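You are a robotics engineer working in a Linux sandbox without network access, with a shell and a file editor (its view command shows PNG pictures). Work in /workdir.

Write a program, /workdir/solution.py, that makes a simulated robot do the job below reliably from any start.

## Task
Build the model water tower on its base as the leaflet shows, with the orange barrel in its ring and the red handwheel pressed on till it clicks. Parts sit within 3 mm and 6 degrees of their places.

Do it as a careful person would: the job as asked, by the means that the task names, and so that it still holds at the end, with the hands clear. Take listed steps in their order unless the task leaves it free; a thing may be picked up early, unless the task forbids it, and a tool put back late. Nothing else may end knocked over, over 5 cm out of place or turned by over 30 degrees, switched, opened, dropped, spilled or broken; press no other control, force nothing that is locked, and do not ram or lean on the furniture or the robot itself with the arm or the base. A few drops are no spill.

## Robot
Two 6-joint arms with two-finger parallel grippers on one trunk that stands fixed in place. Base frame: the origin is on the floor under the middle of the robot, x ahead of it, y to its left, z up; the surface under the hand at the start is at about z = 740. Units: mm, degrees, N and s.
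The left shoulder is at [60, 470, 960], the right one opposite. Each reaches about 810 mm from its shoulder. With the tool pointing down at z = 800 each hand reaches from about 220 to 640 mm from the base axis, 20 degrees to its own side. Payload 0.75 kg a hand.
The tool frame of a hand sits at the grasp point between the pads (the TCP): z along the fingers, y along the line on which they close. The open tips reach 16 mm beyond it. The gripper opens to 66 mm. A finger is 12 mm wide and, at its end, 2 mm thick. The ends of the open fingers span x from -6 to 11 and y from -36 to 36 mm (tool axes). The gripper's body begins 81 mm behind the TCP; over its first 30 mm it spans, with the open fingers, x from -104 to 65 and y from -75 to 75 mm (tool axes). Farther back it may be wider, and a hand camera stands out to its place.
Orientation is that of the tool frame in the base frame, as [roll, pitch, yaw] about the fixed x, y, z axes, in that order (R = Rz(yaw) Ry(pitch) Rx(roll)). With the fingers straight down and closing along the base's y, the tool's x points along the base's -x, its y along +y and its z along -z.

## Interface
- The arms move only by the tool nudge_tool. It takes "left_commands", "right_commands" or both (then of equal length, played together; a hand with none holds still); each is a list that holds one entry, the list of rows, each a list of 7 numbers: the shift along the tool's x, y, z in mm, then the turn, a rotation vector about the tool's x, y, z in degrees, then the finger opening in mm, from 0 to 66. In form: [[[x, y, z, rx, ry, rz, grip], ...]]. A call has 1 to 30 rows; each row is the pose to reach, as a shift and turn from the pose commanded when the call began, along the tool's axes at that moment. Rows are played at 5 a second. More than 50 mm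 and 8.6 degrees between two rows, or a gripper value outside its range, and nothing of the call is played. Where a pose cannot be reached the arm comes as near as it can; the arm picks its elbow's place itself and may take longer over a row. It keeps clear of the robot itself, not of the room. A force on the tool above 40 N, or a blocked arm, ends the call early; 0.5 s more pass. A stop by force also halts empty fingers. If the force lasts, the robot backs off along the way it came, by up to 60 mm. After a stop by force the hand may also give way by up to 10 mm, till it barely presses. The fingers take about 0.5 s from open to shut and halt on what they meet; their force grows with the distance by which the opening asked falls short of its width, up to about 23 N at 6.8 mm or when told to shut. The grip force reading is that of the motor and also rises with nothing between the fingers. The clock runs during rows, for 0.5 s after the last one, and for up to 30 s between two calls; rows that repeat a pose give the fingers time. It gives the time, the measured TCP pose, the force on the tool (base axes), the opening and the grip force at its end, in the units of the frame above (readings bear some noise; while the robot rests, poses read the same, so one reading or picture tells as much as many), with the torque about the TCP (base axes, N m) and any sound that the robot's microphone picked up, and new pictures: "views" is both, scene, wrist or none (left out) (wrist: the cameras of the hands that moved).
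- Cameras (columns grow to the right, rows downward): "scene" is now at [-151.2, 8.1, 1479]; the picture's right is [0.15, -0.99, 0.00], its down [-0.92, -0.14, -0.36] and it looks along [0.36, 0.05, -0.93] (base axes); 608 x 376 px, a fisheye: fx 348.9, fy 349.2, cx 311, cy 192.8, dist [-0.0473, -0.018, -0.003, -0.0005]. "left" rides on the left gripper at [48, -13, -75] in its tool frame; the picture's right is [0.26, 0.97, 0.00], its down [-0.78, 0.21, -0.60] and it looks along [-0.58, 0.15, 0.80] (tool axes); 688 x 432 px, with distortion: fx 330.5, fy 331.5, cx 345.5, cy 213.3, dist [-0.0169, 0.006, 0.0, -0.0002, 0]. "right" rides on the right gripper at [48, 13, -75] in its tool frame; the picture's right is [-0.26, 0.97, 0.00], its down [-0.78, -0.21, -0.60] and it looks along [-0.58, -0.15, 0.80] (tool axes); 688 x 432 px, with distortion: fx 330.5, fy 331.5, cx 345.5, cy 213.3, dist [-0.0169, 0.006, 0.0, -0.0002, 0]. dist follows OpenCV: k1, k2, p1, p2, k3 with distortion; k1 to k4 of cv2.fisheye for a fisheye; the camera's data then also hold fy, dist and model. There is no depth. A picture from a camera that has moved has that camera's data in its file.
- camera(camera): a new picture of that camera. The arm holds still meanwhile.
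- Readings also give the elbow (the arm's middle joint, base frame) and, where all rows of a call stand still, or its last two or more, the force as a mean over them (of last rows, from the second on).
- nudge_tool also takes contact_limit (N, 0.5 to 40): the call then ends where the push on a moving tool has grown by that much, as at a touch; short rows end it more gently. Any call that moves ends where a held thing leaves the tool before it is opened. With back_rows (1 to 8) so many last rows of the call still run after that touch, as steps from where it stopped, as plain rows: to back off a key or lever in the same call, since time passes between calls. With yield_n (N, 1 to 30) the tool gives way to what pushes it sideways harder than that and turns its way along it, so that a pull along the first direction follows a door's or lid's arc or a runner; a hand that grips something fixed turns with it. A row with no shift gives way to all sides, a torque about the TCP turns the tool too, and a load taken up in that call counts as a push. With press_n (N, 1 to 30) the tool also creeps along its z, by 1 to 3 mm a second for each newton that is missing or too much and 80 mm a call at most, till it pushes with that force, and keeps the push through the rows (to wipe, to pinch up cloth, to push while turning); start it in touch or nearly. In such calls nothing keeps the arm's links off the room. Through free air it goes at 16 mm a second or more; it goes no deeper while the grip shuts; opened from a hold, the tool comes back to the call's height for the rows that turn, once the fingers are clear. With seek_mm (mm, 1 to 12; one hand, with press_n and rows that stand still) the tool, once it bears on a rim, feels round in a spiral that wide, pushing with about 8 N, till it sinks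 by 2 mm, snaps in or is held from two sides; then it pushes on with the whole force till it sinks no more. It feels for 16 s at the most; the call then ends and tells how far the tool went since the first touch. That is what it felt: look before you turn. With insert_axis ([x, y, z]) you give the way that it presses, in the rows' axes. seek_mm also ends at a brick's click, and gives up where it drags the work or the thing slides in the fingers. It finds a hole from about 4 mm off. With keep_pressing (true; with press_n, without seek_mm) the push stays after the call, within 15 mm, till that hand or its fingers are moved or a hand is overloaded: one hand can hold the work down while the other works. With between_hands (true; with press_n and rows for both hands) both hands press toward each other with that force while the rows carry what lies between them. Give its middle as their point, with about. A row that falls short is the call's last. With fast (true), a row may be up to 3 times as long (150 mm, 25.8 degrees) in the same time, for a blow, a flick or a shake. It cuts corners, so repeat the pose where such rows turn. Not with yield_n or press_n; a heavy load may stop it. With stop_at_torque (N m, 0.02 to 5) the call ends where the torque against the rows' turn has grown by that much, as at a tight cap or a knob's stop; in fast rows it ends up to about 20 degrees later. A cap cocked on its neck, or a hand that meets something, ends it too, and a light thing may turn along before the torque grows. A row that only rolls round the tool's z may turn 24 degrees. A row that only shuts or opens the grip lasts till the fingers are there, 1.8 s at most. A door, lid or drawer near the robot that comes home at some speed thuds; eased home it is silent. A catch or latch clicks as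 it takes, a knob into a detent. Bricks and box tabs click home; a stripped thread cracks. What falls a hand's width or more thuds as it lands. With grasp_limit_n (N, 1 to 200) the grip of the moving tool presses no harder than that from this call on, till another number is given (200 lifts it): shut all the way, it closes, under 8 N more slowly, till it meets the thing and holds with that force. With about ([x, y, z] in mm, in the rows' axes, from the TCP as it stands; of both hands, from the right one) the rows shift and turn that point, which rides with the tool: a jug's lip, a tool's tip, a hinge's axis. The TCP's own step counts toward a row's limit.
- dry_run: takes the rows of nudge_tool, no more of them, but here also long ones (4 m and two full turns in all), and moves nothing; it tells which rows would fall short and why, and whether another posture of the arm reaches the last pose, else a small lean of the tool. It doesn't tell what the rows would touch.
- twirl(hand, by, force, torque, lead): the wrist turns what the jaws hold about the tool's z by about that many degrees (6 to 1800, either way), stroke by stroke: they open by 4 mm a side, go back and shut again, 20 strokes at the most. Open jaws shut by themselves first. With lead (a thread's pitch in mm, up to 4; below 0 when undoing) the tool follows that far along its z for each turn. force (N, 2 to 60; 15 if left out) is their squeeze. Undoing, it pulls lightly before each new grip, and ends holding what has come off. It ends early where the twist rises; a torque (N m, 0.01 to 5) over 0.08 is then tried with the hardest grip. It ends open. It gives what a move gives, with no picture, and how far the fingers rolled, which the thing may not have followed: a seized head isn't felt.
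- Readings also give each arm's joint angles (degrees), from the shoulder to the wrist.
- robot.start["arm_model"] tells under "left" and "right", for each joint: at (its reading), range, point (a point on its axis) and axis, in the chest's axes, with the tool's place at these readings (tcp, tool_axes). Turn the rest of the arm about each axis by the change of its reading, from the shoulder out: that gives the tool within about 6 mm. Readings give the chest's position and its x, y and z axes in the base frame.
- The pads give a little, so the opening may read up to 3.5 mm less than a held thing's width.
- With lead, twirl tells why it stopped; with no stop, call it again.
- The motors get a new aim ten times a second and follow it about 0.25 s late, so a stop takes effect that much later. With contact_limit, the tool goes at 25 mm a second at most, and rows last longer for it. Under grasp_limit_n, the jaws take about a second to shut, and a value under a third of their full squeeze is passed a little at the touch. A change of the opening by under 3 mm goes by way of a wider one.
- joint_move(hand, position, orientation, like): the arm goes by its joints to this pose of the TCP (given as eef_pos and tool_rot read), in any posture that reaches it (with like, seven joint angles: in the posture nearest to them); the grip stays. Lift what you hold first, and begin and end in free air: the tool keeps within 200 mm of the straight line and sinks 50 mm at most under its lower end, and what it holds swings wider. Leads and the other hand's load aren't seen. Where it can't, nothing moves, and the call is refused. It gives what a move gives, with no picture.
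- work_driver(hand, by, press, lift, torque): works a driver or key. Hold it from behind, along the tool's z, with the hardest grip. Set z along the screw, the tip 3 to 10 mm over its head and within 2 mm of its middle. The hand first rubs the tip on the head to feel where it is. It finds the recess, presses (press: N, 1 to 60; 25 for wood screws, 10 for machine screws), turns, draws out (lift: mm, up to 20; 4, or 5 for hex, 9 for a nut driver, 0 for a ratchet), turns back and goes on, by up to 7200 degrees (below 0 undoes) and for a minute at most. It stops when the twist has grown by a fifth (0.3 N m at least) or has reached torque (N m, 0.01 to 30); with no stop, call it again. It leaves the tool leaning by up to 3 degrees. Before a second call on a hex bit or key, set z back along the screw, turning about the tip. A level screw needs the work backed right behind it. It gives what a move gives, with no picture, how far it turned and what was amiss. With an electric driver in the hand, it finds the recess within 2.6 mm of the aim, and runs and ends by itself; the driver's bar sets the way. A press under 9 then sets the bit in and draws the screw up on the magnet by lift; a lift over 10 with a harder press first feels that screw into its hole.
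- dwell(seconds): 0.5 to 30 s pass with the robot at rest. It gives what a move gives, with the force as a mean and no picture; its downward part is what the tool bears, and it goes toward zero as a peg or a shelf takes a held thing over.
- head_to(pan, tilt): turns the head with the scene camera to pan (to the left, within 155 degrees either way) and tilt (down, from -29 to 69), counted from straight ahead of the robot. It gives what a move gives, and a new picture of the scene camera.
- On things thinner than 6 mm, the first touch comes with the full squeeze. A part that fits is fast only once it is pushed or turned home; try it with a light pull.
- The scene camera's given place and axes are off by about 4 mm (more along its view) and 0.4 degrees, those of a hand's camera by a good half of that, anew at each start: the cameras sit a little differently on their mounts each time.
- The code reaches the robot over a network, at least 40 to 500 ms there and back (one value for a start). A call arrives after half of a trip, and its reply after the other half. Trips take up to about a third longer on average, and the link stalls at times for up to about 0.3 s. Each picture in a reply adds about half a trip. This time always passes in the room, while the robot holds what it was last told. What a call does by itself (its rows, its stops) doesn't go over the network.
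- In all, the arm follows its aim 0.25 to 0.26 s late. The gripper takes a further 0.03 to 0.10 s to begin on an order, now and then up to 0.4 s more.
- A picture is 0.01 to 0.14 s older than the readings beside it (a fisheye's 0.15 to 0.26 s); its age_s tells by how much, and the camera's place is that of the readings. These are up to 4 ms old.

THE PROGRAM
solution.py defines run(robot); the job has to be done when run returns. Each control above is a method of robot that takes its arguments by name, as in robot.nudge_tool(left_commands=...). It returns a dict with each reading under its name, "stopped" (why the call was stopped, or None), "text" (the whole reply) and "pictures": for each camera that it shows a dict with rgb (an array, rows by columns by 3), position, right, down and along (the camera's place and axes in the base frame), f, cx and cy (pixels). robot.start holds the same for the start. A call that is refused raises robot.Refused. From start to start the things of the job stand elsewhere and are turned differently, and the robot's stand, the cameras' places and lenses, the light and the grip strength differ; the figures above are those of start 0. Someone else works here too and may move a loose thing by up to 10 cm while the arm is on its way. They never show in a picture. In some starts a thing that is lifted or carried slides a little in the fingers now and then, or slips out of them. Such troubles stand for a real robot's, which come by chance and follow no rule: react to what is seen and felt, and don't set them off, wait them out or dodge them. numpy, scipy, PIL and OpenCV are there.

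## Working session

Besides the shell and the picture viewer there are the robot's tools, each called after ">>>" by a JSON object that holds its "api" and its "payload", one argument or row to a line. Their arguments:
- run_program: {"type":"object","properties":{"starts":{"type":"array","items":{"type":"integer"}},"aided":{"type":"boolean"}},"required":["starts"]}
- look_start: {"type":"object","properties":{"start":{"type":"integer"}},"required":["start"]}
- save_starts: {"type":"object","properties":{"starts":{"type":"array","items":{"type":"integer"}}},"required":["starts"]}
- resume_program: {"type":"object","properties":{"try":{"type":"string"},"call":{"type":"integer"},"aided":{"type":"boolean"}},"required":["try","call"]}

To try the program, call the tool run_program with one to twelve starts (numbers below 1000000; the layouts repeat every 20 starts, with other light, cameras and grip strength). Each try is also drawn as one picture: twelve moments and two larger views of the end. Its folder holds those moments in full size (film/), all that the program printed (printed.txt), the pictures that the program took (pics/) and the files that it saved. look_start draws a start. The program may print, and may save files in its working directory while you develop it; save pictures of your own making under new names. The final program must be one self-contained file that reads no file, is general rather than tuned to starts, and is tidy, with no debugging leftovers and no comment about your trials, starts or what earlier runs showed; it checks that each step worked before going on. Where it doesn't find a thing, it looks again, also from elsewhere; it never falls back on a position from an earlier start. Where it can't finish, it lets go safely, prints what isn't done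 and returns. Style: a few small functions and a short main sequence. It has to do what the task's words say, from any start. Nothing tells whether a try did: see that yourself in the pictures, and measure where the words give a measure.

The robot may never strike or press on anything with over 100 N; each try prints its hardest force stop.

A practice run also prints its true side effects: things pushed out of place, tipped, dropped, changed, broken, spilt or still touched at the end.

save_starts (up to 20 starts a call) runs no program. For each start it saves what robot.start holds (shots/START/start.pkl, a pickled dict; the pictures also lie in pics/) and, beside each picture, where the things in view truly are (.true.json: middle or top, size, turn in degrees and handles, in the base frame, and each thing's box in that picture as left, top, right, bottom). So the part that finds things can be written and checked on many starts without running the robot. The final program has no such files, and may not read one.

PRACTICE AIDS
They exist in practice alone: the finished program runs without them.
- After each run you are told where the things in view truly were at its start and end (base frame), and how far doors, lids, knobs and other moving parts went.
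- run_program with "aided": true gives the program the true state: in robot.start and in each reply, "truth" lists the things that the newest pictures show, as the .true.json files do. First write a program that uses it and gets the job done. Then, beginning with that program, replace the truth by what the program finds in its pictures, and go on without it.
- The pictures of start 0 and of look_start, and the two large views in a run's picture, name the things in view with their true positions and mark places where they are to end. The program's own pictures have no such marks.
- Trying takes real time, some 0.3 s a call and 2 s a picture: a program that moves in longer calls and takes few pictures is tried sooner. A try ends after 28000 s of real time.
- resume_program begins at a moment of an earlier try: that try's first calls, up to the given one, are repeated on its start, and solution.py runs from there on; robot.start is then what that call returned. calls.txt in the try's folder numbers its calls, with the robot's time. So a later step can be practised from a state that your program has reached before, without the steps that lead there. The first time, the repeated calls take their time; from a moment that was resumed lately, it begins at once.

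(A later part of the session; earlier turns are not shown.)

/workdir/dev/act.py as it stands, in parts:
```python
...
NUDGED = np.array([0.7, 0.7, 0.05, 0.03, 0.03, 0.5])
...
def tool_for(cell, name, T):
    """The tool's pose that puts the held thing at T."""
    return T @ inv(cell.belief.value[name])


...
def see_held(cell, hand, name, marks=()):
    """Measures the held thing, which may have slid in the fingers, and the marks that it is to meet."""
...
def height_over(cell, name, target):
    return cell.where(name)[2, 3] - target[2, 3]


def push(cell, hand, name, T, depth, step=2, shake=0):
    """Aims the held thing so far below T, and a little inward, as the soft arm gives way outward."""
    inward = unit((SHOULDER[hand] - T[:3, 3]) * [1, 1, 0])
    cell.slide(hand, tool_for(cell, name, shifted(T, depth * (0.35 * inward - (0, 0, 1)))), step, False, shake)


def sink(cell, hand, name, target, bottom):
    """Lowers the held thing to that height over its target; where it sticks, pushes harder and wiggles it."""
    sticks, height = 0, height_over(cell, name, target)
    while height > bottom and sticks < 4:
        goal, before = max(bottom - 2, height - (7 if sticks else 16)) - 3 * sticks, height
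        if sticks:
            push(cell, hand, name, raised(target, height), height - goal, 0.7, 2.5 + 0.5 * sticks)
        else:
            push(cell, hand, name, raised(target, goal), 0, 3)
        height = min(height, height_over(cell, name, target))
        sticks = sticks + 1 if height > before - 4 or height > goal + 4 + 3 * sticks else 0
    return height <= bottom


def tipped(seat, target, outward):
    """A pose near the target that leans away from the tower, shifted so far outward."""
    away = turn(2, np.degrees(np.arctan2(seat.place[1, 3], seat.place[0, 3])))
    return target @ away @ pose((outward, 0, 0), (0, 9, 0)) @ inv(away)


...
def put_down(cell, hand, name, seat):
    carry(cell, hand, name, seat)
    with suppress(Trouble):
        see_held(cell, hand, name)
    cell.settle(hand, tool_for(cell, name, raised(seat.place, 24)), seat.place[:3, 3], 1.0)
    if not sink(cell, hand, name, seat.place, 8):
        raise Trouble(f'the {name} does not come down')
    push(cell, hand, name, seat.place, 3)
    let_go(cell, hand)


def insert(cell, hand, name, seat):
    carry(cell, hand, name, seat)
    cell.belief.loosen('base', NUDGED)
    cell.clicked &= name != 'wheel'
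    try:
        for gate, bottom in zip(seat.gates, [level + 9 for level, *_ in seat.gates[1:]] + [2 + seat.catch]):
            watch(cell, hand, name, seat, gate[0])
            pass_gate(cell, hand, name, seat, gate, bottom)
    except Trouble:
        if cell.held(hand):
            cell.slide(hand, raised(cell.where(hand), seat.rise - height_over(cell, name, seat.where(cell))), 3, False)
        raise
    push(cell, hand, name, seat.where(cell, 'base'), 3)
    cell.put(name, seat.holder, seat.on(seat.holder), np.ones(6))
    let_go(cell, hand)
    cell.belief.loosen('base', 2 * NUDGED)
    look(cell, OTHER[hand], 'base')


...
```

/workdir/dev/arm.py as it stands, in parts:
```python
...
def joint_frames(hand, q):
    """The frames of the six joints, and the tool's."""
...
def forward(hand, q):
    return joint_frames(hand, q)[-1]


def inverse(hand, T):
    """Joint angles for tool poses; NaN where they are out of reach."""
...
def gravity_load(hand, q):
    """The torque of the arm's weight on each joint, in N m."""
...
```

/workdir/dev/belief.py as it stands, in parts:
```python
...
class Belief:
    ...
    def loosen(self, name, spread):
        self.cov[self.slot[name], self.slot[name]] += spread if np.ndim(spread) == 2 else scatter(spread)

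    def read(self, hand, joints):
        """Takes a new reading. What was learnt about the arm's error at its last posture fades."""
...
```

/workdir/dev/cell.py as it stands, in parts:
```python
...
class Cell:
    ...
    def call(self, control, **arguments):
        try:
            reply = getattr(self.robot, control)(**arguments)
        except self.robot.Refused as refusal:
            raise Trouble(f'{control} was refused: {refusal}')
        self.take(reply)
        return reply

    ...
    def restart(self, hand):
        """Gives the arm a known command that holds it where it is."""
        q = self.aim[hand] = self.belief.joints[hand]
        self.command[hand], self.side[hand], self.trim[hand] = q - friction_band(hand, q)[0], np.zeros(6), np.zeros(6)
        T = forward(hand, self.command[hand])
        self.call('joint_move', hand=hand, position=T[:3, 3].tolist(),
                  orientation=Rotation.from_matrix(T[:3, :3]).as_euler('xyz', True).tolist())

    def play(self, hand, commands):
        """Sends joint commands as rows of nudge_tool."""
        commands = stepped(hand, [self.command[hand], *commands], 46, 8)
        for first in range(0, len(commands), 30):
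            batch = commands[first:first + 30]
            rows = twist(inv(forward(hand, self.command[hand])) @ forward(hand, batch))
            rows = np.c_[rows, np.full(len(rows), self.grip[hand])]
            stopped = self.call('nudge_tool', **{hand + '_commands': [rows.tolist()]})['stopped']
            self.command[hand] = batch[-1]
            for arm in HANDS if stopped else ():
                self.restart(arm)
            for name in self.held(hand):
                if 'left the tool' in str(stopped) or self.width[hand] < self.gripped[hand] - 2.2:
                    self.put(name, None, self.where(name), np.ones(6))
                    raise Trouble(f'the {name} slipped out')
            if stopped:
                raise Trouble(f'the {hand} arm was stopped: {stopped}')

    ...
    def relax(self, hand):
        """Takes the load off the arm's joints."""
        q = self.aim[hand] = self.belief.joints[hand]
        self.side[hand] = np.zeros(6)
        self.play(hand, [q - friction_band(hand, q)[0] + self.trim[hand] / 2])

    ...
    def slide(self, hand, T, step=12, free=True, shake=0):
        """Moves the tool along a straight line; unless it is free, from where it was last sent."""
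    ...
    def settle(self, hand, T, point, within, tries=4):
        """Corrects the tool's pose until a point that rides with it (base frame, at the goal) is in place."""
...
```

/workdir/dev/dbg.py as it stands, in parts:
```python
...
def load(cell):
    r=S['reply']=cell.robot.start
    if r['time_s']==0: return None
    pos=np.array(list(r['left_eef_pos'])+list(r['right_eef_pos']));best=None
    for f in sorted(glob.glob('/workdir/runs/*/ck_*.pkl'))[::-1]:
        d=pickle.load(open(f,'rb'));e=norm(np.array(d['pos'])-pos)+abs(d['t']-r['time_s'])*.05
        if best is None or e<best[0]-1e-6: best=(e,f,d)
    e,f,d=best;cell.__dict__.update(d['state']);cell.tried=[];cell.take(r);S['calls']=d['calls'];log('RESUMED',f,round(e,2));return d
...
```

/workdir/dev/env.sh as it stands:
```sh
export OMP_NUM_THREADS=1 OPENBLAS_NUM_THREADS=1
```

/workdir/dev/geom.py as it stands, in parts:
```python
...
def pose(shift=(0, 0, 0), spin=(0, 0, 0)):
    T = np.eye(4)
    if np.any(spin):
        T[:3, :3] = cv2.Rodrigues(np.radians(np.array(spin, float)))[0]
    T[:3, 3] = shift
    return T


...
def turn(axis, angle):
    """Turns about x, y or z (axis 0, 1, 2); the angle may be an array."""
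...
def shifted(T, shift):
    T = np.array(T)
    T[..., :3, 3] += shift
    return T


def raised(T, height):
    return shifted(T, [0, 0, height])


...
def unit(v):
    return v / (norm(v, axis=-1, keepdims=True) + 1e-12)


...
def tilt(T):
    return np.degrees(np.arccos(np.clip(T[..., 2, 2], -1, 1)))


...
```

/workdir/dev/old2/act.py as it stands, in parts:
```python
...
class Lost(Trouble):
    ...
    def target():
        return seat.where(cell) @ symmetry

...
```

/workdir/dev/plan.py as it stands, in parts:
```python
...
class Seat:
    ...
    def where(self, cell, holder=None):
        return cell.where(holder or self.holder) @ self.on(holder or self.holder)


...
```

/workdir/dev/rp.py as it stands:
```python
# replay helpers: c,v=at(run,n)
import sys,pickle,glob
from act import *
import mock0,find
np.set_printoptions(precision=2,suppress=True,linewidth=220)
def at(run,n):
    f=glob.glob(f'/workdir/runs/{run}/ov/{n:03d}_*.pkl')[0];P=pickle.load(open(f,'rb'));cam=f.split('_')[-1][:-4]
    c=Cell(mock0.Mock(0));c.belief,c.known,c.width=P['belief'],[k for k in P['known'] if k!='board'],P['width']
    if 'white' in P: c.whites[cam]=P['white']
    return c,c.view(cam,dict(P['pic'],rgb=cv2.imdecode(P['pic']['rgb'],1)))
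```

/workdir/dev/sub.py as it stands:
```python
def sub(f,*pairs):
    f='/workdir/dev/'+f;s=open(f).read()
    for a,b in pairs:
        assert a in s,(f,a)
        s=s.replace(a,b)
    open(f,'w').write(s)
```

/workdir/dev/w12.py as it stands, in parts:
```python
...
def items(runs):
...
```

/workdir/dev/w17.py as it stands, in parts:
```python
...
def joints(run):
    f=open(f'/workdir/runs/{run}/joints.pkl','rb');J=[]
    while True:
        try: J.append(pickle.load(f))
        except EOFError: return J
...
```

```bash
cd /workdir/dev; . ./env.sh; cat > w18.py <<'E'
from rp import *
R=pickle.load(open('legs.pkl','rb'));R=[r for r in R if len(r['E'])>1]
rows=[]
for r in R:
    E0,E1=r['E'][:2];T=r['tool'];out=unit((r['tgt'][:3,3]-SHOULDER[r['hand']])*[1,1,0]);out=r['tgt'][:3,:3].T@out;side=np.cross([0,0,1],out)
    H=r['held'];yl=inv(H)[:3,1] # closing axis in the leg frame
    k=np.argmax(abs(yl[:2]));yaw_in=np.degrees(np.arctan2(yl[1-k]*np.sign(yl[k]),abs(yl[k])))*(1 if k==0 else -1);roll_in=np.degrees(np.arcsin(yl[2]))
    rows.append([E1[2],E0[:3]@out,E0[:3]@side,E1[:3]@out,E1[:3]@side,abs(E1[:2]).max(),norm(E1[3:5]),E1[5],yaw_in,roll_in,r['W'][1][2],norm((r['tgt'][:3,3]-SHOULDER[r['hand']])[:2]),180-tilt(T),E0[2]])
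A=np.array(rows);names='h out0 side0 out1 side1 maxlat tilt yaw yaw_in roll_in Fz reach lean h0'.split()
print('hist h',np.histogram(A[:,0],np.arange(6,19))[0],np.arange(6,18))
st=A[:,0]>12
print(st.sum(),len(A))
for i,n in enumerate(names): print(f'{n:8s} free {A[~st,i].mean():6.2f} {A[~st,i].std():5.2f} |{abs(A[~st,i]).mean():5.2f}|   stuck {A[st,i].mean():6.2f} {A[st,i].std():5.2f} |{abs(A[st,i]).mean():5.2f}|')
for lo,hi in((0,.3),(.3,.6),(.6,.9),(.9,1.2),(1.2,5)):
    m=(A[:,5]>=lo)&(A[:,5]<hi);print('maxlat',lo,hi,m.sum(),st[m].mean().round(2))
for lo,hi in((0,560),(560,600),(600,640),(640,800)):
    m=(A[:,11]>=lo)&(A[:,11]<hi);print('reach',lo,hi,m.sum(),st[m].mean().round(2))
for lo,hi in((0,.4),(.4,.8),(.8,1.3),(1.3,9)):
    m=(abs(A[:,8])>=lo)&(abs(A[:,8])<hi);print('yaw_in',lo,hi,m.sum(),st[m].mean().round(2))
E
python w18.py
```

```text
hist h [ 0  0  0  5  2  6  8 24 11  0  0  0] [ 6  7  8  9 10 11 12 13 14 15 16 17]
43 56
h        free  10.58  0.72 |10.58|   stuck  13.56  0.60 |13.56|
out0     free  -0.01  0.29 | 0.24|   stuck   0.05  0.69 | 0.46|
side0    free   0.10  0.36 | 0.29|   stuck   0.15  0.42 | 0.34|
out1     free   0.18  0.35 | 0.33|   stuck   1.69  1.06 | 1.70|
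side1    free  -0.09  0.34 | 0.26|   stuck  -0.01  0.70 | 0.52|
maxlat   free   0.41  0.25 | 0.41|   stuck   1.70  0.96 | 1.70|
tilt     free   0.14  0.06 | 0.14|   stuck   0.45  0.22 | 0.45|
yaw      free   0.02  0.12 | 0.11|   stuck   0.03  0.20 | 0.15|
yaw_in   free   0.16  0.59 | 0.44|   stuck  -0.02  0.65 | 0.47|
roll_in  free  -0.46  0.45 | 0.48|   stuck  -0.23  0.47 | 0.39|
Fz       free   1.68  0.49 | 1.68|   stuck   6.82  2.29 | 6.82|
reach    free 618.61 44.90 |618.61|   stuck 626.92 41.89 |626.92|
lean     free  25.18 10.13 |25.18|   stuck  25.61 14.00 |25.61|
h0       free  19.66  0.76 |19.66|   stuck  20.01  0.94 |20.01|
maxlat 0 0.3 5 0.0
maxlat 0.3 0.6 8 0.25
maxlat 0.6 0.9 9 0.89
maxlat 0.9 1.2 5 0.8
maxlat 1.2 5 29 1.0
reach 0 560 4 0.75
reach 560 600 14 0.79
reach 600 640 14 0.71
reach 640 800 24 0.79
yaw_in 0 0.4 31 0.77
yaw_in 0.4 0.8 18 0.78
yaw_in 0.8 1.3 5 0.8
yaw_in 1.3 9 2 0.5
```

```bash
cd /workdir/dev; . ./env.sh; cat > w19.py <<'E'
from rp import *
np.set_printoptions(precision=1)
R=pickle.load(open('legs.pkl','rb'));R=[r for r in R if len(r['E'])>1]
for r in R:
    out=unit((r['tgt'][:3,3]-SHOULDER[r['hand']])*[1,1,0]);o=r['tgt'][:3,:3].T@out;side=np.cross([0,0,1],o)
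    y=r['tool'][:3,1]
    if len(r['E'])>3 and r['E'][2][2]>10.1: print(r['run'][-2:],r['n'],f"cl{abs(y@o):.1f} ln{180-tilt(r['tool']):.0f}",' | '.join(f"{E[:3]@o:.1f} {E[:3]@side:.1f} h{E[2]:.1f} F{W[2]:.0f}" for E,W in zip(r['E'],r['W'])))
print('second stroke heights',np.sort([r['E'][2][2] for r in R if len(r['E'])>2 and r['E'][1][2]>12]))
E
python w19.py; awk '/install leg 4/{f=1} /install frame/{f=0} f' ../runs/024_start66/log.txt | grep "see.*leg\|sink\|slide" | cut -c1-140 | sed -n 12,50p
```

```text
60 138 cl0.4 ln30 0.3 -0.3 h19.6 F-0 | 0.3 0.4 h11.5 F2 | 0.3 0.4 h10.5 F1 | -1.2 0.7 h1.4 F1
60 211 cl0.3 ln21 -0.0 0.2 h19.9 F-2 | 3.2 -1.2 h12.7 F10 | 4.8 -1.4 h12.2 F12 | 0.6 -1.4 h-1.2 F1
61 148 cl0.9 ln23 -0.1 -0.1 h19.2 F-2 | 0.2 0.1 h11.2 F1 | 0.2 0.1 h10.9 F2 | 0.2 -0.2 h4.7 F1 | 1.0 -0.2 h2.5 F2 | 0.1 0.1 h-0.3 F4
61 225 cl0.4 ln10 0.1 -0.3 h20.7 F-1 | 1.0 0.8 h13.4 F9 | 2.6 0.5 h13.1 F9 | 1.7 0.2 h1.8 F1
61 265 cl0.5 ln20 0.3 0.4 h19.6 F0 | 0.3 -0.3 h11.0 F2 | 0.3 -0.3 h10.7 F1 | -0.2 -0.9 h3.9 F1 | 0.0 -0.3 h1.9 F2
62 151 cl0.3 ln31 0.3 -0.1 h21.6 F1 | 1.7 0.4 h13.1 F6 | 4.1 -0.5 h12.6 F8 | -0.2 -0.2 h-0.5 F1
62 189 cl0.2 ln41 -0.3 -0.2 h21.0 F-0 | 4.7 -0.4 h14.0 F10 | 4.4 -0.4 h13.1 F10 | 6.2 -1.0 h12.8 F11 | 1.2 -0.0 h-0.5 F8
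62 233 cl0.2 ln20 -1.9 0.5 h18.5 F-0 | 0.8 0.2 h13.0 F8 | 2.4 0.1 h12.8 F9 | -0.7 -0.2 h-0.4 F1
62 270 cl0.1 ln40 0.2 -0.1 h21.4 F2 | 1.6 0.2 h13.5 F4 | 3.1 0.1 h13.3 F8 | 5.2 -0.2 h12.8 F11 | 0.7 -0.3 h-0.5 F5
63 110 cl0.7 ln8 0.6 0.2 h20.4 F0 | 3.3 1.2 h13.8 F9 | 3.9 1.4 h13.0 F12 | 0.6 0.6 h-0.5 F8
63 148 cl0.6 ln31 0.2 -0.1 h19.5 F1 | 1.0 0.0 h13.4 F5 | 3.4 0.7 h13.0 F10 | 4.5 1.5 h13.0 F9 | 1.2 1.4 h-0.4 F4
63 189 cl0.7 ln31 -0.4 0.0 h20.6 F-0 | 2.1 -0.1 h14.0 F5 | 3.7 -0.5 h13.8 F10 | 6.0 -2.0 h13.5 F11 | 8.0 -3.8 h13.2 F13
63 204 cl0.7 ln33 0.1 -0.7 h20.2 F1 | 0.9 -0.6 h11.4 F2 | 0.8 -0.6 h11.0 F2 | -0.9 -1.1 h2.5 F-0 | -0.4 -0.8 h0.9 F2
63 241 cl0.7 ln61 0.1 -0.1 h20.9 F0 | 1.9 0.1 h14.3 F3 | 3.6 1.4 h14.0 F9 | 4.5 2.9 h13.2 F10 | 1.2 1.3 h-0.5 F6
66 150 cl0.7 ln21 -0.1 -0.6 h19.8 F-2 | 2.5 -1.1 h14.6 F8 | 3.5 -0.6 h13.9 F10 | 4.5 -0.5 h13.5 F12 | 6.8 -2.1 h13.0 F15
66 163 cl0.7 ln23 0.6 0.2 h19.4 F-2 | 0.6 -1.1 h13.5 F4 | 1.9 -1.5 h12.7 F9 | -0.0 -2.7 h1.3 F1
66 201 cl0.6 ln20 0.6 -0.0 h20.6 F1 | 2.6 -0.1 h13.4 F9 | 4.0 -0.5 h13.2 F13 | 4.5 -1.0 h13.1 F10 | 1.9 -1.4 h-0.7 F10
66 239 cl0.6 ln42 0.2 -0.2 h17.5 F-1 | 2.1 0.1 h13.8 F8 | 2.3 0.8 h13.1 F10 | 3.3 0.6 h12.9 F10 | 4.9 -0.0 h12.4 F10
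66 254 cl0.6 ln44 1.1 -0.1 h20.4 F1 | 0.1 0.6 h12.9 F4 | 2.0 0.1 h12.7 F9 | 2.8 -0.4 h12.5 F8 | 4.6 -1.8 h12.4 F10
66 270 cl0.6 ln47 0.3 -0.3 h19.9 F0 | 1.0 0.3 h13.6 F6 | 2.5 -0.4 h12.9 F7 | 3.3 -1.0 h12.9 F9 | 6.3 -2.6 h12.5 F12
66 286 cl0.7 ln49 1.0 -0.3 h19.8 F0 | -0.1 -1.6 h13.1 F5 | 1.6 -1.9 h12.9 F8 | -1.1 -1.6 h-0.3 F1
72 114 cl0.2 ln31 0.4 0.3 h18.8 F-1 | 0.6 -0.3 h13.4 F5 | 2.6 -0.3 h12.9 F6 | -0.1 -0.1 h-0.2 F6
72 153 cl0.2 ln11 2.0 0.8 h21.1 F-2 | 1.5 0.8 h14.5 F6 | 3.2 0.5 h13.8 F10 | 5.7 0.1 h12.9 F16 | 0.7 -0.3 h-0.7 F11
72 194 cl0.1 ln31 -0.1 0.3 h20.6 F1 | 3.5 0.2 h13.5 F9 | 4.2 0.4 h12.7 F7 | 0.8 -0.0 h0.2 F1
72 233 cl0.0 ln11 -0.3 0.5 h20.4 F-1 | 4.0 0.4 h14.5 F10 | 4.3 0.4 h14.0 F10 | 5.4 0.1 h13.4 F8 | 2.2 -0.9 h-1.0 F6
74 128 cl0.5 ln20 -0.2 0.4 h19.5 F-0 | 1.3 0.0 h13.0 F7 | 2.5 0.1 h12.8 F7 | -0.4 -0.1 h0.6 F2
74 205 cl0.6 ln20 -0.1 -0.1 h20.3 F0 | 0.4 -1.6 h14.1 F6 | 2.7 0.3 h13.1 F7 | -0.4 0.8 h-0.4 F9
74 248 cl0.5 ln40 -0.9 1.0 h19.7 F-2 | 0.9 -0.6 h13.3 F6 | 4.4 -0.1 h12.6 F2 | 1.4 -0.1 h-0.5 F6
75 195 cl0.7 ln30 -0.0 1.0 h19.5 F-2 | 0.9 0.2 h13.3 F4 | 1.7 0.3 h10.6 F2 | 0.5 0.5 h0.3 F1
76 205 cl0.6 ln21 -0.1 -0.5 h20.3 F0 | 2.9 0.3 h13.7 F12 | 4.3 1.1 h13.0 F12 | 3.0 0.8 h5.9 F2 | 2.7 1.0 h3.3 F3 | 2.0 1.3 h-0.3 F9
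76 246 cl0.5 ln42 -0.3 0.2 h19.2 F-1 | 3.3 -0.6 h14.8 F5 | 4.3 -0.1 h14.2 F9 | 6.6 1.0 h13.8 F12 | 7.3 1.5 h13.5 F10
77 186 cl0.4 ln32 -0.1 0.7 h20.5 F-1 | 1.9 1.3 h14.7 F6 | 4.0 0.0 h13.5 F8 | 5.5 -0.6 h13.7 F11 | 6.5 -1.0 h13.5 F11
77 198 cl0.4 ln32 0.1 -0.3 h20.5 F0 | 1.3 0.0 h13.7 F6 | 3.4 -0.2 h13.7 F8 | 5.6 -1.2 h13.9 F11 | 1.1 -0.5 h-0.0 F4
77 275 cl0.3 ln21 -0.1 0.1 h21.7 F0 | 2.2 -1.1 h13.8 F7 | 4.0 -1.8 h13.2 F10 | 5.7 -2.1 h13.0 F12 | 1.1 -1.2 h-0.8 F10
78 232 cl0.7 ln41 -0.8 0.6 h18.9 F-2 | 1.5 1.2 h14.2 F4 | 3.6 0.8 h13.5 F6 | 1.3 -0.7 h2.0 F3 | 1.3 -0.6 h1.7 F1
79 129 cl0.6 ln10 1.1 0.7 h18.0 F-1 | 2.3 -0.2 h13.0 F12 | 3.0 -0.2 h12.7 F12 | -1.4 -0.7 h-0.0 F1
79 166 cl0.9 ln1 0.0 0.2 h20.1 F1 | 2.2 -0.1 h13.9 F6 | 3.7 -0.7 h13.4 F11 | 4.6 -0.8 h13.1 F16 | 5.7 -1.4 h12.6 F17
79 179 cl0.9 ln2 -0.4 0.2 h19.3 F-1 | 1.9 -0.3 h13.5 F12 | 2.4 -0.7 h13.1 F12 | 3.3 -0.6 h12.9 F12 | 0.1 -0.8 h-0.4 F7
79 259 cl0.4 ln21 -2.1 -0.5 h18.9 F-2 | 1.9 0.1 h14.2 F5 | 5.2 -0.1 h13.6 F14 | 5.9 0.6 h13.3 F8 | 2.7 0.4 h-0.4 F9
second stroke heights [ 1.8  2.3  2.4  2.6  3.   3.2  3.2  4.  10.6 12.2 12.6 12.6 12.7 12.7 12.7 12.7 12.8 12.8 12.9 12.9 12.9 13.  13.  13.  13.1 13.1 13.1 13.1 13.1 13.2 13.2 13.3 13.4 13.5 13.5 13.6 13.7 13.8 13.8 13.9 14.  14.  14.2]
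 536.0 #235      slide left by [  0.1   0.4 -15.8] miss [0.1 0.2 0.7] [-0.1 -0.2  0.1] F[ 1.5 -1.4  1.5] w8.7
 536.0 #237      see 236_right leg 4 True m0.69 n231 d[-1.3 -0.2 -0.6 -0.2  0.8 -0.3] sd[2.8 1.4 0.7 0.8 1.8 0.9] 
 536.0 #237      see 237_left leg 4 True m0.48 n115 d[ 1.   0.1  0.1  0.1 -0.6  0.5] sd[0.5 0.2 0.3 0.1 0.3 0.5] 
 538.3 #238      slide left by [-0.1 -0.3 -2.9] miss [ 0.5  0.3 -0.3] [ 0.2 -0.1  0.1] F[-5.3  6.1  0. ] w8.7
 539.3 #239      slide left by [-0.5 -0.3  0.3] miss [-0.1 -0.1 -2.1] [-0.  -0.1 -0. ] F[ 5.2 -5.4 -1. ] w8.7
 539.3 #239      sink left leg 4 10.1
 540.9 #240       slide left by [ 0.1  0.1 -9.4] miss [ 1.6 -0.2  5.6] [-0.8  0.2  0.6] F[ 3.  -0.3  7.6] w8.7
 542.8 #241       slide left by [-1.6  0.2 -8.6] miss [ 2.2 -0.2  7.9] [-0.6  0.1  0.4] F[ 2.2 -0.1  9.8] w8.7
 544.8 #242       slide left by [ -2.2   0.2 -10.9] miss [ 2.6 -0.8 10.7] [-0.8  0.   0.4] F[ 2.9 -0.3 10.5] w8.7
 546.8 #243       slide left by [ -2.6   0.8 -13.7] miss [ 3.  -1.9 13.2] [-1.2  0.   0.5] F[1.  1.1 9.8] w9.0
 549.3 #245      slide left by [-2.8  1.5 11.5] miss [ 0.8 -0.5  1.3] [-0.6 -0.   0.1] F[ 4.1 -4.2 -2.8] w9.0
 549.3 #247      see 246_right leg 4 True m0.70 n231 d[-3.9 -2.1  0.2 -1.3  2.6 -0.2] sd[2.8 1.4 0.8 0.8 1.8 0.9] 
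 549.3 #247      see 247_left leg 4 True m0.44 n122 d[ 0.9  0.2  0.1  0.  -0.6  0.4] sd[0.5 0.2 0.3 0.1 0.3 0.5] 
 551.6 #248      slide left by [-0.5  0.8 -3.8] miss [-0.5  0.  -0.7] [ 0.3 -0.1 -0.2] F[ 7.8 -5.4 -0.9] w8.7
 551.6 #250      see 249_right leg 4 True m0.70 n230 d[-1.5 -0.  -0.4 -0.1  0.9 -0.1] sd[2.8 1.4 0.8 0.8 1.8 0.9] 
 551.6 #250      see 250_left leg 4 True m0.45 n122 d[ 0.9  0.2  0.2  0.2 -0.6  0.2] sd[0.5 0.2 0.3 0.1 0.3 0.5] 
 553.8 #251      slide left by [ 0.2 -0.4 -1.6] miss [-0.5 -0.3 -1.1] [-0.   0.1  0.3] F[ 3.3 -1.9  1.3] w8.7
 554.7 #252      slide left by [0.5 0.3 1.1] miss [-0.4  0.9  0.1] [-0.1  0.  -0.2] F[-6.   5.5  1.1] w8.7
 555.7 #253      slide left by [ 0.4 -0.9 -0.1] miss [-0.5 -1.1  1. ] [-0.1 -0.1 -0. ] F[-2.4  3.7  0.8] w8.7
 556.7 #254      slide left by [ 0.5  1.1 -1. ] miss [ 0.3 -0.6  0.8] [-0.2 -0.3 -0.1] F[ 0.7 -2.   1.1] w8.7
 556.7 #254      sink left leg 4 10.1
 558.5 #255       slide left by [ -0.3   0.6 -12.3] miss [0.2 0.6 4.8] [-0.1 -0.2  0.2] F[-5.9  5.2  3.8] w8.7
 560.4 #256       slide left by [-0.2 -0.6 -7.8] miss [ 1.8 -0.3  7.5] [-0.6  0.3  0.5] F[1.6 1.1 9.4] w9.0
 562.4 #257       slide left by [ -1.8   0.3 -10.5] miss [ 1.9 -1.2 10.3] [-0.7  0.3  0.6] F[-2.4  2.9  8.4] w9.0
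 564.4 #258       slide left by [ -1.9   1.2 -13.3] miss [ 1.6 -2.8 13.2] [-1.2  0.1  0.5] F[ 1.2 -0.5 10.2] w9.0
 566.9 #260      slide left by [-1.5  2.6 11.4] miss [ 0.7  0.6 -0.8] [-0.2 -0.1  0.1] F[ 2.1 -2.  -2.6] w9.0
 566.9 #262      see 261_right leg 4 True m0.70 n233 d[-4.6 -0.6  0.8 -0.3  3.2 -0.1] sd[2.8 1.4 0.8 0.8 1.8 0.9] 
 566.9 #262      see 262_left leg 4 True m0.52 n124 d[ 0.7  0.  -0.  -0.  -0.6  0.4] sd[0.5 0.2 0.3 0.1 0.3 0.5] 
 569.2 #263      slide left by [-0.4 -0.5 -2.1] miss [ 0.3  1.4 -2.3] [ 0.6  0.1 -0. ] F[ 7.5 -6.7 -1.8] w9.0
 570.2 #264      slide left by [-0.3 -1.4  2.3] miss [-0.9  0.  -0.6] [-0.2  0.3 -0. ] F[ 7.2 -5.8 -0.7] w9.0
 571.1 #265      slide left by [ 0.9 -0.   0.6] miss [ 0.6 -0.3  1.9] [-0.2 -0.3  0.1] F[ 4.1 -3.7 -2.3] w9.0
 572.2 #266      slide left by [-0.6  0.3 -1.9] miss [-1.3  0.5  1.1] [ 0.  -0.1 -0.3] F[-4.5  3.2  0.6] w9.0
 572.2 #268      see 267_right leg 4 True m0.70 n233 d[ 0.1  0.6  0.1  0.2  0.3 -0.2] sd[2.8 1.4 0.8 0.8 1.8 0.9] 
 572.2 #268      see 268_left leg 4 True m0.53 n126 d[ 0.3 -0.2 -0.1 -0.  -0.4  0.2] sd[0.5 0.2 0.3 0.1 0.3 0.5] 
 574.5 #269      slide left by [ 1.  -0.3 -3.5] miss [-0.6  0.7 -1. ] [0.2 0.1 0. ] F[-6.3  5.5  0.6] w8.7
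 575.5 #270      slide left by [ 0.6 -0.7  1. ] miss [ 0.4 -0.3  0.3] [-0.   0.2  0.2] F[-5.7  4.7  0.5] w8.7
 575.5 #270      sink left leg 4 10.1
 577.0 #271       slide left by [ -0.4   0.3 -11.8] miss [1.2 0.3 5.4] [-0.5  0.3  0.5] F[0.5 1.5 5.6] w8.7
 579.0 #272       slide left by [-1.2 -0.3 -8.4] miss [ 1.7 -0.8  7.7] [-0.8  0.3  0.7] F[-1.5  0.4  6.8] w9.0
```

```bash
cd /workdir/dev; . ./env.sh; cat > w20.py <<'E'
from w17 import *
def jac(hand,q):
    F=joint_frames(hand,q);p=F[-1][:3,3];ax=[F[j][:3,a] for j,(a,_) in enumerate(LINKS)]
    return np.array([np.r_[np.cross(a,(p-F[j][:3,3])/1000),a] for j,a in enumerate(ax)]).T
if __name__=='__main__':
  for run in('024_start60','024_start66','024_start79','024_start72'):
    X,Y,G=[],[],[]
    for j in joints(run):
        if j['hand']!='left' or not j['held'] or 'base' in j['held']: continue
        X.append(j['q']-j['cs'][-1]);Y.append(jac('left',j['q']).T@j['W']);G.append(gravity_load('left',j['q']))
    X,Y,G=map(np.array,(X,Y,G));out=[]
    for k in range(6):
        A=np.c_[X[:,k],G[:,k],np.ones(len(X))];s=np.linalg.lstsq(A,Y[:,k],rcond=None)[0];out.append(f'J{k+1} K{s[0]:.2f} g{-s[1]/s[0]:.2f} c{-s[2]/s[0]:.2f} r{np.corrcoef(A@s,Y[:,k])[0,1]:.2f}')
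    print(run,len(X),*out,sep=' | ')
E
python w20.py; sed -n 1,200p ../runs/015_start*/printed.txt | head -30; ls ../runs | grep 015
```

```text
024_start60 | 101 | J1 K0.77 g-0.00 c0.02 r0.20 | J2 K0.54 g0.70 c-4.93 r0.39 | J3 K2.03 g0.49 c-1.98 r0.69 | J4 K0.01 g-2.13 c-0.83 r0.06 | J5 K-0.48 g-2.41 c0.61 r0.35 | J6 K0.01 g-0.00 c0.05 r0.09
024_start66 | 157 | J1 K1.16 g-0.00 c-0.08 r0.32 | J2 K1.76 g0.06 c1.16 r0.66 | J3 K2.77 g0.22 c-0.28 r0.81 | J4 K0.35 g0.88 c0.11 r0.51 | J5 K-0.62 g-0.75 c-0.04 r0.26 | J6 K0.09 g0.00 c0.22 r0.62
024_start79 | 131 | J1 K0.67 g-0.00 c-0.07 r0.19 | J2 K1.07 g0.49 c-2.99 r0.54 | J3 K2.16 g0.16 c-0.35 r0.68 | J4 K-0.06 g-2.36 c0.39 r0.30 | J5 K-0.38 g-1.98 c0.10 r0.24 | J6 K0.02 g-0.00 c-0.05 r0.24
024_start72 | 115 | J1 K0.56 g-0.00 c0.08 r0.19 | J2 K1.03 g0.20 c0.03 r0.52 | J3 K2.05 g0.20 c-0.25 r0.71 | J4 K0.09 g-2.77 c-0.02 r0.37 | J5 K-0.25 g-4.24 c0.46 r0.29 | J6 K-0.01 g0.00 c0.06 r0.10
0 [[-5.0, 2.0], [-5.7, 2.8], [-2.0, -2.2, -2.6, 13.4], [-1.3, -2.3, -3.2, 12.0], [-5.8, 1.7], [-2.3, -2.6, -2.8, 9.6], [-4.1, -8.9, 2.3], [-1.7, -2.2, -2.8, 10.7]]
1 [[-8.2, 0.2], [-5.2, 2.6], [-1.2, -1.5, -2.1, 11.0], [-0.9, -1.1, -1.5, 11.8], [-2.1, -2.7, -14.1, 2.2], [-3.0, -9.5, 1.1], [-2.1, -2.6, -5.0, 1.5], [-3.1, -8.9, 0.1]]
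2 [[-2.5, -15.3, -0.5], [-15.1, -1.5], [-7.9, 1.6], [-0.7, -0.4, -0.9, 10.2], [-6.9, 2.4], [-11.0, 1.1], [-4.9, 2.6], [-10.0, 1.5]]
3 [[-16.5, 1.5], [-1.9, 6.9], [-17.8, 10.3], [-2.3, 7.5], [-16.3, 4.1], [-16.4, 2.3], [-17.5, 3.5], [-16.3, 2.8]]
end
015_start16
```

```bash
cd /workdir/dev; . ./env.sh; python - <<'E'
from sub import sub
s=open('act.py').read()
a=s.index('def push(');b=s.index('def tipped(')
s=s[:a]+'''def sink(cell, hand, name, target, bottom):
    """Lowers the held thing to that height over its target; where it sticks, pushes harder and wiggles it."""
    sticks, height = 0, height_over(cell, name, target)
    while height > bottom and sticks < 4:
        goal, before = max(bottom - 2, height - (7 if sticks else 16)) - 3 * sticks, height
        cell.slide(hand, tool_for(cell, name, raised(target, goal)), 0.7 if sticks else 3, False, sticks and 2.5 + 0.5 * sticks)
        height = min(height, height_over(cell, name, target))
        sticks = sticks + 1 if height > before - 4 or height > goal + 4 + 3 * sticks else 0
    return height <= bottom


'''+s[b:]
s=s.replace("push(cell, hand, name, seat.place, 3)","cell.slide(hand, tool_for(cell, name, raised(seat.place, -3)), 2, False)").replace("push(cell, hand, name, seat.where(cell, 'base'), 3)","cell.slide(hand, tool_for(cell, name, raised(seat.where(cell, 'base'), -3)), 2, False)")
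open('act.py','w').write(s)
E
cat > x1.py <<'E'
# insertion experiments
import sys
sys.path.insert(0,'/workdir/dev')
import act,dbg,main1
from act import *
rng=np.random.default_rng(1)
class Done(Exception): pass
def state(cell,hand,name,target):
    E=cell.where(name)[:3,3]-target[:3,3];o=unit((target[:3,3]-SHOULDER[hand])*[1,1,0])
    return f"{E@o:.1f},{E@np.cross([0,0,1],o):.1f} h{E[2]:.1f} F{dbg.S['reply'][hand+'_contact_force'][2]:.0f}"
def ring(n,per=6): a=np.radians(360/per*np.arange(n));return np.c_[np.cos(a),np.sin(a)]
def base(cell,hand,name,target):
    h=height_over(cell,name,target);cell.slide(hand,tool_for(cell,name,raised(target,h-10)),.7,False,3)
def cart(r=5,inw=2,n=18):
    def f(cell,hand,name,target):
        o=unit((target[:3,3]-SHOULDER[hand])*[1,1,0]);s=np.cross([0,0,1],o);c=cell.command[hand];R=ring(n)
        cell.play(hand,[*inverse(hand,shifted([forward(hand,c)]*n,-inw*o-r*R[:,:1]*o+r*R[:,1:]*s)),c])
    return f
def j13(a1=.45,a3=.7,b3=.6,b2=0,n=18):
    def f(cell,hand,name,target):
        c=cell.command[hand];R=ring(n);cell.play(hand,[*(c+np.c_[a1*R[:,1],b2+0*R[:,0],b3+a3*R[:,0],np.zeros((n,3))]),c+[0,b2,b3,0,0,0]])
    return f
def wrist(a=1.0,b3=.6,b2=0,n=18):
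    def f(cell,hand,name,target):
        c=cell.command[hand]+[0,b2,b3,0,0,0];R=ring(n);F=joint_frames(hand,c);w=F[4][:3,3];T=F[-1]
        cell.play(hand,[*inverse(hand,np.array([pose(w,(a*x,a*y,0))@pose(-w)@T for x,y in R])),c])
    return f
def pecks(cell,hand,name,target):
    for k in range(5):
        cell.slide(hand,tool_for(cell,name,raised(target,16.5)),3,False);cell.slide(hand,tool_for(cell,name,raised(target,8.5)),3,False)
        if height_over(cell,name,target)<11.8: break
def seek(cell,hand,name,target):
    ax=(forward(hand,cell.command[hand])[:3,:3].T@[0,0,-1]).tolist()
    r=cell.call('nudge_tool',**{hand+'_commands':[[[0,0,0,0,0,0,0]]*3]},press_n=5,seek_mm=5,insert_axis=ax);dbg.log('SEEK',r['stopped'],r['text'][:200].replace('\n',' '))
    cell.restart(hand)
V=dict(base=base,cart=cart(),j13=j13(),wrist=wrist(),pecks=pecks,seek=seek)
PLAN=dict(order=list(V)*4,offset=.9,legs=1,first=8.1);RES={}
def pass_gate(cell,hand,name,seat,gate,bottom):
    for v in PLAN['order']:
        for _ in range(3):
            for height,within in((22,1.2),(19.6,.7)):
                if height==22 and height_over(cell,name,seat.where(cell))<27: continue
                see_held(cell,hand,name,['base']);target=seat.where(cell);off=shifted(target,PLAN['offset']*turn(2,rng.uniform(0,360))[:3,0])
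                cell.settle(hand,tool_for(cell,name,raised(off,height)),raised(off,16)[:3,3],within)
            H0=cell.belief.value[name].copy();cell.slide(hand,tool_for(cell,name,raised(off,PLAN['first'])),3,False);s=[state(cell,hand,name,target)]
            direct=height_over(cell,name,target)<12.2
            if not direct:
                t=dbg.S['reply']['time_s'];V[v](cell,hand,name,target);s.append(state(cell,hand,name,target));t=dbg.S['reply']['time_s']-t
                ok=height_over(cell,name,target)<11.8;RES.setdefault(v,[]).append(int(ok))
            cell.relax(hand);cell.slide(hand,tool_for(cell,name,raised(target,24)),4,False);cell.belief.loosen('base',NUDGED)
            dbg.log('EXP',v if not direct else 'direct',*(['ok' if ok else 'NO',f't{t:.0f}'] if not direct else []),' | '.join(s))
            if not direct: break
    PLAN['legs']-=1
    if PLAN['legs']==0: raise Done
    old(cell,hand,name,seat,gate,bottom)
old=act.pass_gate
def run(robot):
    act.pass_gate=pass_gate
    try: main1.run(robot)
    except Done: pass
    print({k:f'{sum(v)}/{len(v)}' for k,v in RES.items()})
E
cat > ../solution.py <<'E'
import sys
sys.path.insert(0, '/workdir/dev')
import x1


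def run(robot):
    x1.run(robot)
E
ls ../runs/024_start66/ck_* ../runs/024_start79/ck_* | head -8; grep -n "" ../runs/024_start66/calls.txt | sed -n 205,225p | cut -c1-80
```

```text
../runs/024_start66/ck_089_base.pkl
../runs/024_start66/ck_089_survey.pkl
../runs/024_start66/ck_125_leg1.pkl
../runs/024_start66/ck_178_leg2.pkl
../runs/024_start66/ck_216_leg3.pkl
../runs/024_start66/ck_299_leg4.pkl
../runs/024_start66/ck_339_frame.pkl
../runs/024_start66/ck_378_platform.pkl
205:205 482.7 s nudge_tool
206:206 483.8 s nudge_tool
207:207 484.8 s nudge_tool
208:208 486.4 s nudge_tool
209:209 488.6 s nudge_tool
210:210 488.8 s camera
211:211 491.1 s nudge_tool
212:212 491.4 s camera
213:213 497.1 s nudge_tool
214:214 498.9 s nudge_tool
215:215 499.2 s camera
216:216 500.8 s dwell
217:217 507.1 s nudge_tool
218:218 507.4 s camera
219:219 509.4 s nudge_tool
220:220 510.8 s nudge_tool
221:221 511.1 s camera
222:222 512.6 s nudge_tool
223:223 512.9 s camera
224:224 514.2 s nudge_tool
225:225 515.8 s nudge_tool
```

>>> {"api": "resume_program", "payload": {
  "try": "024_start66",
  "call": 216
}}

```text
start 66: the program ran to its end; ended at 892 s after 286 calls; force stops 0; side effects: tower leg is still touched; picture: runs/026_start66/film.png
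truly, at the start (base frame, mm): tower base middle [438.0, -17.0, 759.0], turned -92.0 degrees; tower leg middle [480.0, 320.0, 805.0], turned -90.0 degrees; tower leg middle [480.0, 267.0, 805.0], turned -90.0 degrees; tower leg middle [480.0, 214.0, 805.0], turned -90.0 degrees; tower leg middle [480.0, 161.0, 805.0], turned -90.0 degrees; grey brace frame middle [392.0, -190.0, 761.0], turned -64.0 degrees; tower platform middle [506.0, -378.0, 767.0], turned -26.0 degrees; blue standpipe middle [405.0, 300.0, 816.0], turned -90.0 degrees; yellow model ladder middle [409.0, 200.0, 815.0], turned -90.0 degrees; green tank section middle [299.0, 57.0, 761.0], turned 142.0 degrees; cream tank section middle [304.0, -361.0, 769.0], turned 98.0 degrees; red tank roof middle [304.0, -493.0, 760.0], turned 92.0 degrees; orange model barrel middle [546.0, 189.0, 751.0], turned -86.0 degrees; red handwheel middle [430.0, 120.0, 747.0], turned 113.0 degrees; girder board middle [405.0, 240.0, 753.0], turned -90.0 degrees; tank board middle [405.0, -310.0, 748.0], turned -90.0 degrees
truly, at the end (base frame, mm): tower base middle [426.0, 2.0, 759.0], turned -87.0 degrees; tower leg middle [471.0, -31.0, 833.0], turned -86.0 degrees; tower leg middle [400.0, -34.0, 811.0], turned 93.0 degrees; tower leg middle [468.0, 42.0, 811.0], turned 93.0 degrees; tower leg middle [396.0, 38.0, 811.0], turned -179.0 degrees; grey brace frame middle [392.0, -190.0, 761.0], turned -64.0 degrees; tower platform middle [506.0, -378.0, 767.0], turned -26.0 degrees; blue standpipe middle [402.0, 303.0, 816.0], turned -89.0 degrees; yellow model ladder middle [409.0, 203.0, 815.0], turned -89.0 degrees; green tank section middle [299.0, 57.0, 761.0], turned 142.0 degrees; cream tank section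 middle [304.0, -361.0, 769.0], turned 98.0 degrees; red tank roof middle [304.0, -493.0, 760.0], turned 92.0 degrees; orange model barrel middle [546.0, 189.0, 751.0], turned -86.0 degrees; red handwheel middle [430.0, 121.0, 747.0], turned 113.0 degrees; water tower leaflet middle [699.0, -20.0, 873.0], turned -89.0 degrees; tank board middle [405.0, -310.0, 748.0], turned -90.0 degrees
{'base': '0/4', 'cart': '4/4', 'j13': '4/4', 'wrist': '4/4', 'pecks': '4/4', 'seek': '4/4'}
```

```bash
cd /workdir/runs/026_start66; grep "EXP" log.txt | cut -c12-150;  grep SEEK log.txt | head -2 | cut -c1-260
```

```text
      EXP base NO t3 0.5,0.8 h13.3 F5 | 2.8,0.0 h12.8 F5
      EXP cart ok t5 1.0,1.0 h15.5 F5 | -3.1,1.5 h2.7 F1
      EXP j13 ok t5 0.3,1.0 h13.2 F6 | -2.4,-0.4 h3.3 F1
      EXP wrist ok t5 0.5,0.8 h13.6 F5 | -4.2,1.7 h1.7 F-1
      EXP direct -0.2,-0.1 h8.9 F1
      EXP pecks ok t3 3.3,-0.7 h13.8 F8 | 0.6,-0.3 h10.6 F3
      EXP direct 0.1,0.0 h8.4 F2
      EXP seek ok t6 1.3,-0.9 h14.0 F5 | 4.6,-3.9 h-0.0 F-0
      EXP base NO t2 2.1,0.4 h14.2 F6 | 4.9,-0.2 h13.9 F12
      EXP cart ok t5 2.8,-0.4 h14.8 F8 | -2.8,0.5 h1.0 F-0
      EXP j13 ok t4 0.8,-0.4 h13.7 F4 | -2.2,-0.9 h4.7 F1
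      EXP direct 0.1,0.3 h9.9 F2
      EXP direct 1.0,0.2 h11.1 F2
      EXP wrist ok t5 0.3,1.1 h13.3 F3 | -3.1,2.1 h3.3 F0
      EXP direct -0.3,0.1 h9.9 F1
      EXP pecks ok t3 1.0,1.4 h13.3 F6 | 0.1,0.3 h10.7 F2
      EXP seek ok t5 1.2,-0.9 h15.0 F6 | 2.6,-1.1 h1.1 F-1
      EXP base NO t2 0.4,0.5 h13.8 F4 | 3.4,-0.7 h12.6 F10
      EXP cart ok t5 0.6,1.1 h14.0 F6 | -4.2,1.7 h0.0 F-1
      EXP j13 ok t4 2.7,-1.0 h14.8 F7 | -2.0,-0.7 h4.5 F2
      EXP wrist ok t4 0.2,1.0 h13.2 F4 | -4.1,2.4 h3.2 F1
      EXP pecks ok t5 -0.0,-1.2 h15.1 F4 | 0.5,-0.0 h11.5 F1
      EXP seek ok t8 2.0,1.6 h14.3 F5 | 5.4,-2.8 h-0.1 F-1
      EXP direct 0.9,0.0 h11.4 F1
      EXP base NO t2 1.8,-1.0 h13.7 F6 | 3.8,-0.6 h13.3 F8
      EXP cart ok t5 0.6,-1.1 h13.3 F4 | -4.3,-0.4 h-0.0 F0
      EXP direct -0.5,-0.2 h10.9 F2
      EXP j13 ok t5 1.2,0.6 h13.4 F4 | -3.9,0.4 h3.1 F0
      EXP wrist ok t5 2.8,-0.3 h14.1 F5 | 0.2,0.9 h5.0 F1
      EXP pecks ok t11 1.0,-0.7 h13.2 F6 | 0.1,-0.0 h10.6 F1
      EXP seek ok t6 0.7,1.6 h13.5 F4 | 4.3,-1.0 h-0.3 F-1
 620.2 #299      SEEK stopped in row 3 (left hand): it sank and bears again, or is held from two sides; the commanded pose is now the measured one time_s: 620.2 left_eef_pos: [476.1, -45.2, 855.2] left_tool_rot: [-179.2, -44.3, -86.5] left_contact_force: [-1.2
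 714.2 #372      SEEK stopped in row 3 (left hand): it sank and bears again, or is held from two sides; the commanded pose is now the measured one time_s: 714.2 left_eef_pos: [479.0, -41.5, 855.0] left_tool_rot: [178.2, -43.9, -83.5] left_contact_force: [-0.2,
```

```bash
cd /workdir/runs; grep -c "rack False" 02[345]_start*/log.txt | grep -v ":0"; grep -h "slipped" 02[012345]_start*/log.txt | cut -c1-100; for r in 025_start98 025_start89; do grep "see.*leg [34] True\|sight.*leg" $r/log.txt | tail -3 | cut -c1-200; done; awk '/install platform/{f=1} /install ladder/{f=0} f' 025_start87/log.txt | grep -v "travel\|relax" | cut -c1-150 | head -40
```

```text
023_start49/log.txt:3
 859.6 #414       !! Trouble the platform slipped out
1183.9 #684       !! Trouble the platform slipped out
 902.0 #458       !! Trouble the ladder slipped out
1190.2 #630      !! Trouble the platform slipped out
1227.8 #526     sight 526_left leg 3 0.59[0.79, 0.75, 1.0]@[602, 240, 765] 0.59[0.8, 0.73, 1.0]@[604, 239, 764] 0.55[0.76, 0.73, 1.0]@[604, 239, 763] 2.2s
1234.7 #528     sight 528_left leg 3 0.51[0.61, 0.83, 1.0]@[604, 239, 765] 0.48[0.58, 0.83, 1.0]@[604, 239, 765] 0.47[0.56, 0.83, 1.0]@[604, 239, 765] 1.8s
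1234.7 #528     see 528_left leg 3 True m0.55 n253 d[-0.2 -0.6 -0.8 -0.4 -1.5  1.1] sd[1.3 0.6 1.2 0.2 0.7 1. ] 
1108.2 #493     sight 493_left leg 4 0.57[0.71, 0.8, 1.0]@[559, 327, 774] 0.53[0.66, 0.8, 1.0]@[559, 327, 773] 0.52[0.64, 0.81, 1.0]@[558, 328, 775] 2.5s
1115.3 #495     sight 495_left leg 4 0.53[0.7, 0.77, 1.0]@[556, 327, 775] 0.53[0.69, 0.77, 1.0]@[556, 327, 775] 0.43[0.69, 0.62, 1.0]@[459, 359, 756] 1.9s
1115.3 #495     see 495_left leg 4 True m0.69 n278 d[-3.6  0.5  1.8 -0.3 -6.3  0.2] sd[1.7 0.5 0.9 0.2 1.3 1.2] 
1171.2 #618  install platform
1171.2 #618   transfer platform
1171.2 #618    plan platform right lean 30 w49.5 from [ 604.6 -410.6  755.8] 116 tilt 9 to seat [522.9   9.  860.2] -103 0.1s
1171.2 #618    pick right platform [ 49.5 0] 30
1179.3 #621     see 621_right platform True m0.45 n450 d[-0.3 -0.3  0.3 -0.4 -0.3  0.3] sd[1.7 1.7 2.1 1.8 1.8 2.1] 
1181.3 #622     slide right by [  1.7  -7.5 -16.4] miss [0.5 0.3 3.2] [-0.1 -0.1  0.1] F[1.8 0.3 2.1] w66.1
1181.3 #623     see 623_right platform True m0.45 n450 d[-0.2  0.2  0.1  0.1  0.1 -0.1] sd[0.3 0.2 0.3 0.2 0.2 0.2] 
1182.9 #624     slide right by [  1.2  -6.2 -19.1] miss [0.4 1.2 0.1] [ 0. -0. -0.] F[ 1.8 -0.1  1.9] w66.1
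1182.9 #625     see 625_right platform True m0.49 n450 d[ 0.1  0.2 -0.1  0.1  0.1 -0. ] sd[0.2 0.2 0.2 0.1 0.1 0.1] 
1184.3 #626     slide right by [  1.   -6.2 -14.2] miss [-0.3 -0.1  0.3] [ 0.2 -0.  -0. ] F[2.  0.6 2.5] w66.1
1185.9 #627     grip right 0 -> 48.6
1185.9 #627     lift right platform 30
1188.4 #628      restart left
1189.3 #629      restart right
1190.2 #630      !! Trouble the platform slipped out
1190.2 #630    let_go right
1192.6 #632     grip right 10 -> 10.1
1194.8 #633     slide right by [-5.1 16.8 46.8] miss [-1.  -0.8 -2.2] [-0.1 -0.1 -0.1] F[-2.  -0.6 -2.2] w10.1
1194.8 #633   find platform
1194.8 #633    confirm platform
1198.6 #635     grip right 66 -> 65.8
1198.6 #636     sight 636_right platform 0.35[0.47, 0.75, 1.0]@[605, -413, 756] 0.23[0.37, 0.64, 0.98]@[609, -422, 738] 0.23[0.32, 0.71, 1.0]@[607, -4
1206.7 #638     sight 638_right platform 0.34[0.47, 0.72, 1.0]@[604, -413, 757] 0.33[0.45, 0.73, 1.0]@[604, -413, 757] 0.31[0.41, 0.75, 1.0]@[604, -41
1206.7 #638     see 638_right platform True m0.47 n450 d[-0.3  0.3  0.5  0.1  0.  -0.1] sd[0.6 0.5 0.5 0.4 0.3 0.2] 
1206.7 #638     -> True
1206.7 #638    -> True
1214.3 #640   position_base
1214.3 #640   transfer platform
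1214.3 #640    plan platform right lean 40 w49.5 from [ 604.6 -413.   756.2] 115 tilt 10 to seat [522.8   8.9 860.2] -103 0.1s
1214.3 #640    pick right platform [ 49.5 0] 30
1219.3 #642     see 642_right platform True m0.53 n450 d[-0.   0.7 -0.2 -0.1  0.3 -0.1] sd[1.6 1.6 2.1 1.8 1.8 2.1] 
1221.2 #643     slide right by [  6.5  -7.3 -18.4] miss [0.4 0.1 0.6] [-0.2  0.2 -0.1] F[-6.7 -1.8  1.2] w65.8
1221.2 #644     see 644_right platform True m0.53 n450 d[ 0.1  0.1 -0.2  0.  -0.  -0. ] sd[0.3 0.3 0.3 0.2 0.2 0.1] 
1222.8 #645     slide right by [  4.3  -7.6 -15.2] miss [0.1 0.4 0.9] [-0.2  0.   0. ] F[-4.2 -0.5  1.2] w65.8
1222.8 #646     see 646_right platform True m0.52 n450 d[ 0.1 -0.3  0.6  0.1 -0.  -0. ] sd[0.2 0.2 0.3 0.2 0.2 0.1] 
1224.3 #647     slide right by [  4.3  -7.1 -13.1] miss [0.2 1.  0.1] [-0.2 -0.1  0.2] F[-6.  -1.5  3.5] w65.8
1225.8 #648     grip right 0 -> 47.6
1225.8 #648     lift right platform 30
1227.9 #649      slide right by [ 0.  0. 30.] miss [1.6 0.  0.8] [ 0.3 -0.5  0. ] F[ 4.6  1.  -4. ] w47.6
1227.9 #650      see 650_right platform True m0.54 n450 d[-1.6  0.2 -0.6  0.2 -0.1 -0.4] sd[1.2 0.5 1.  1.2 2.5 1.2] 
```

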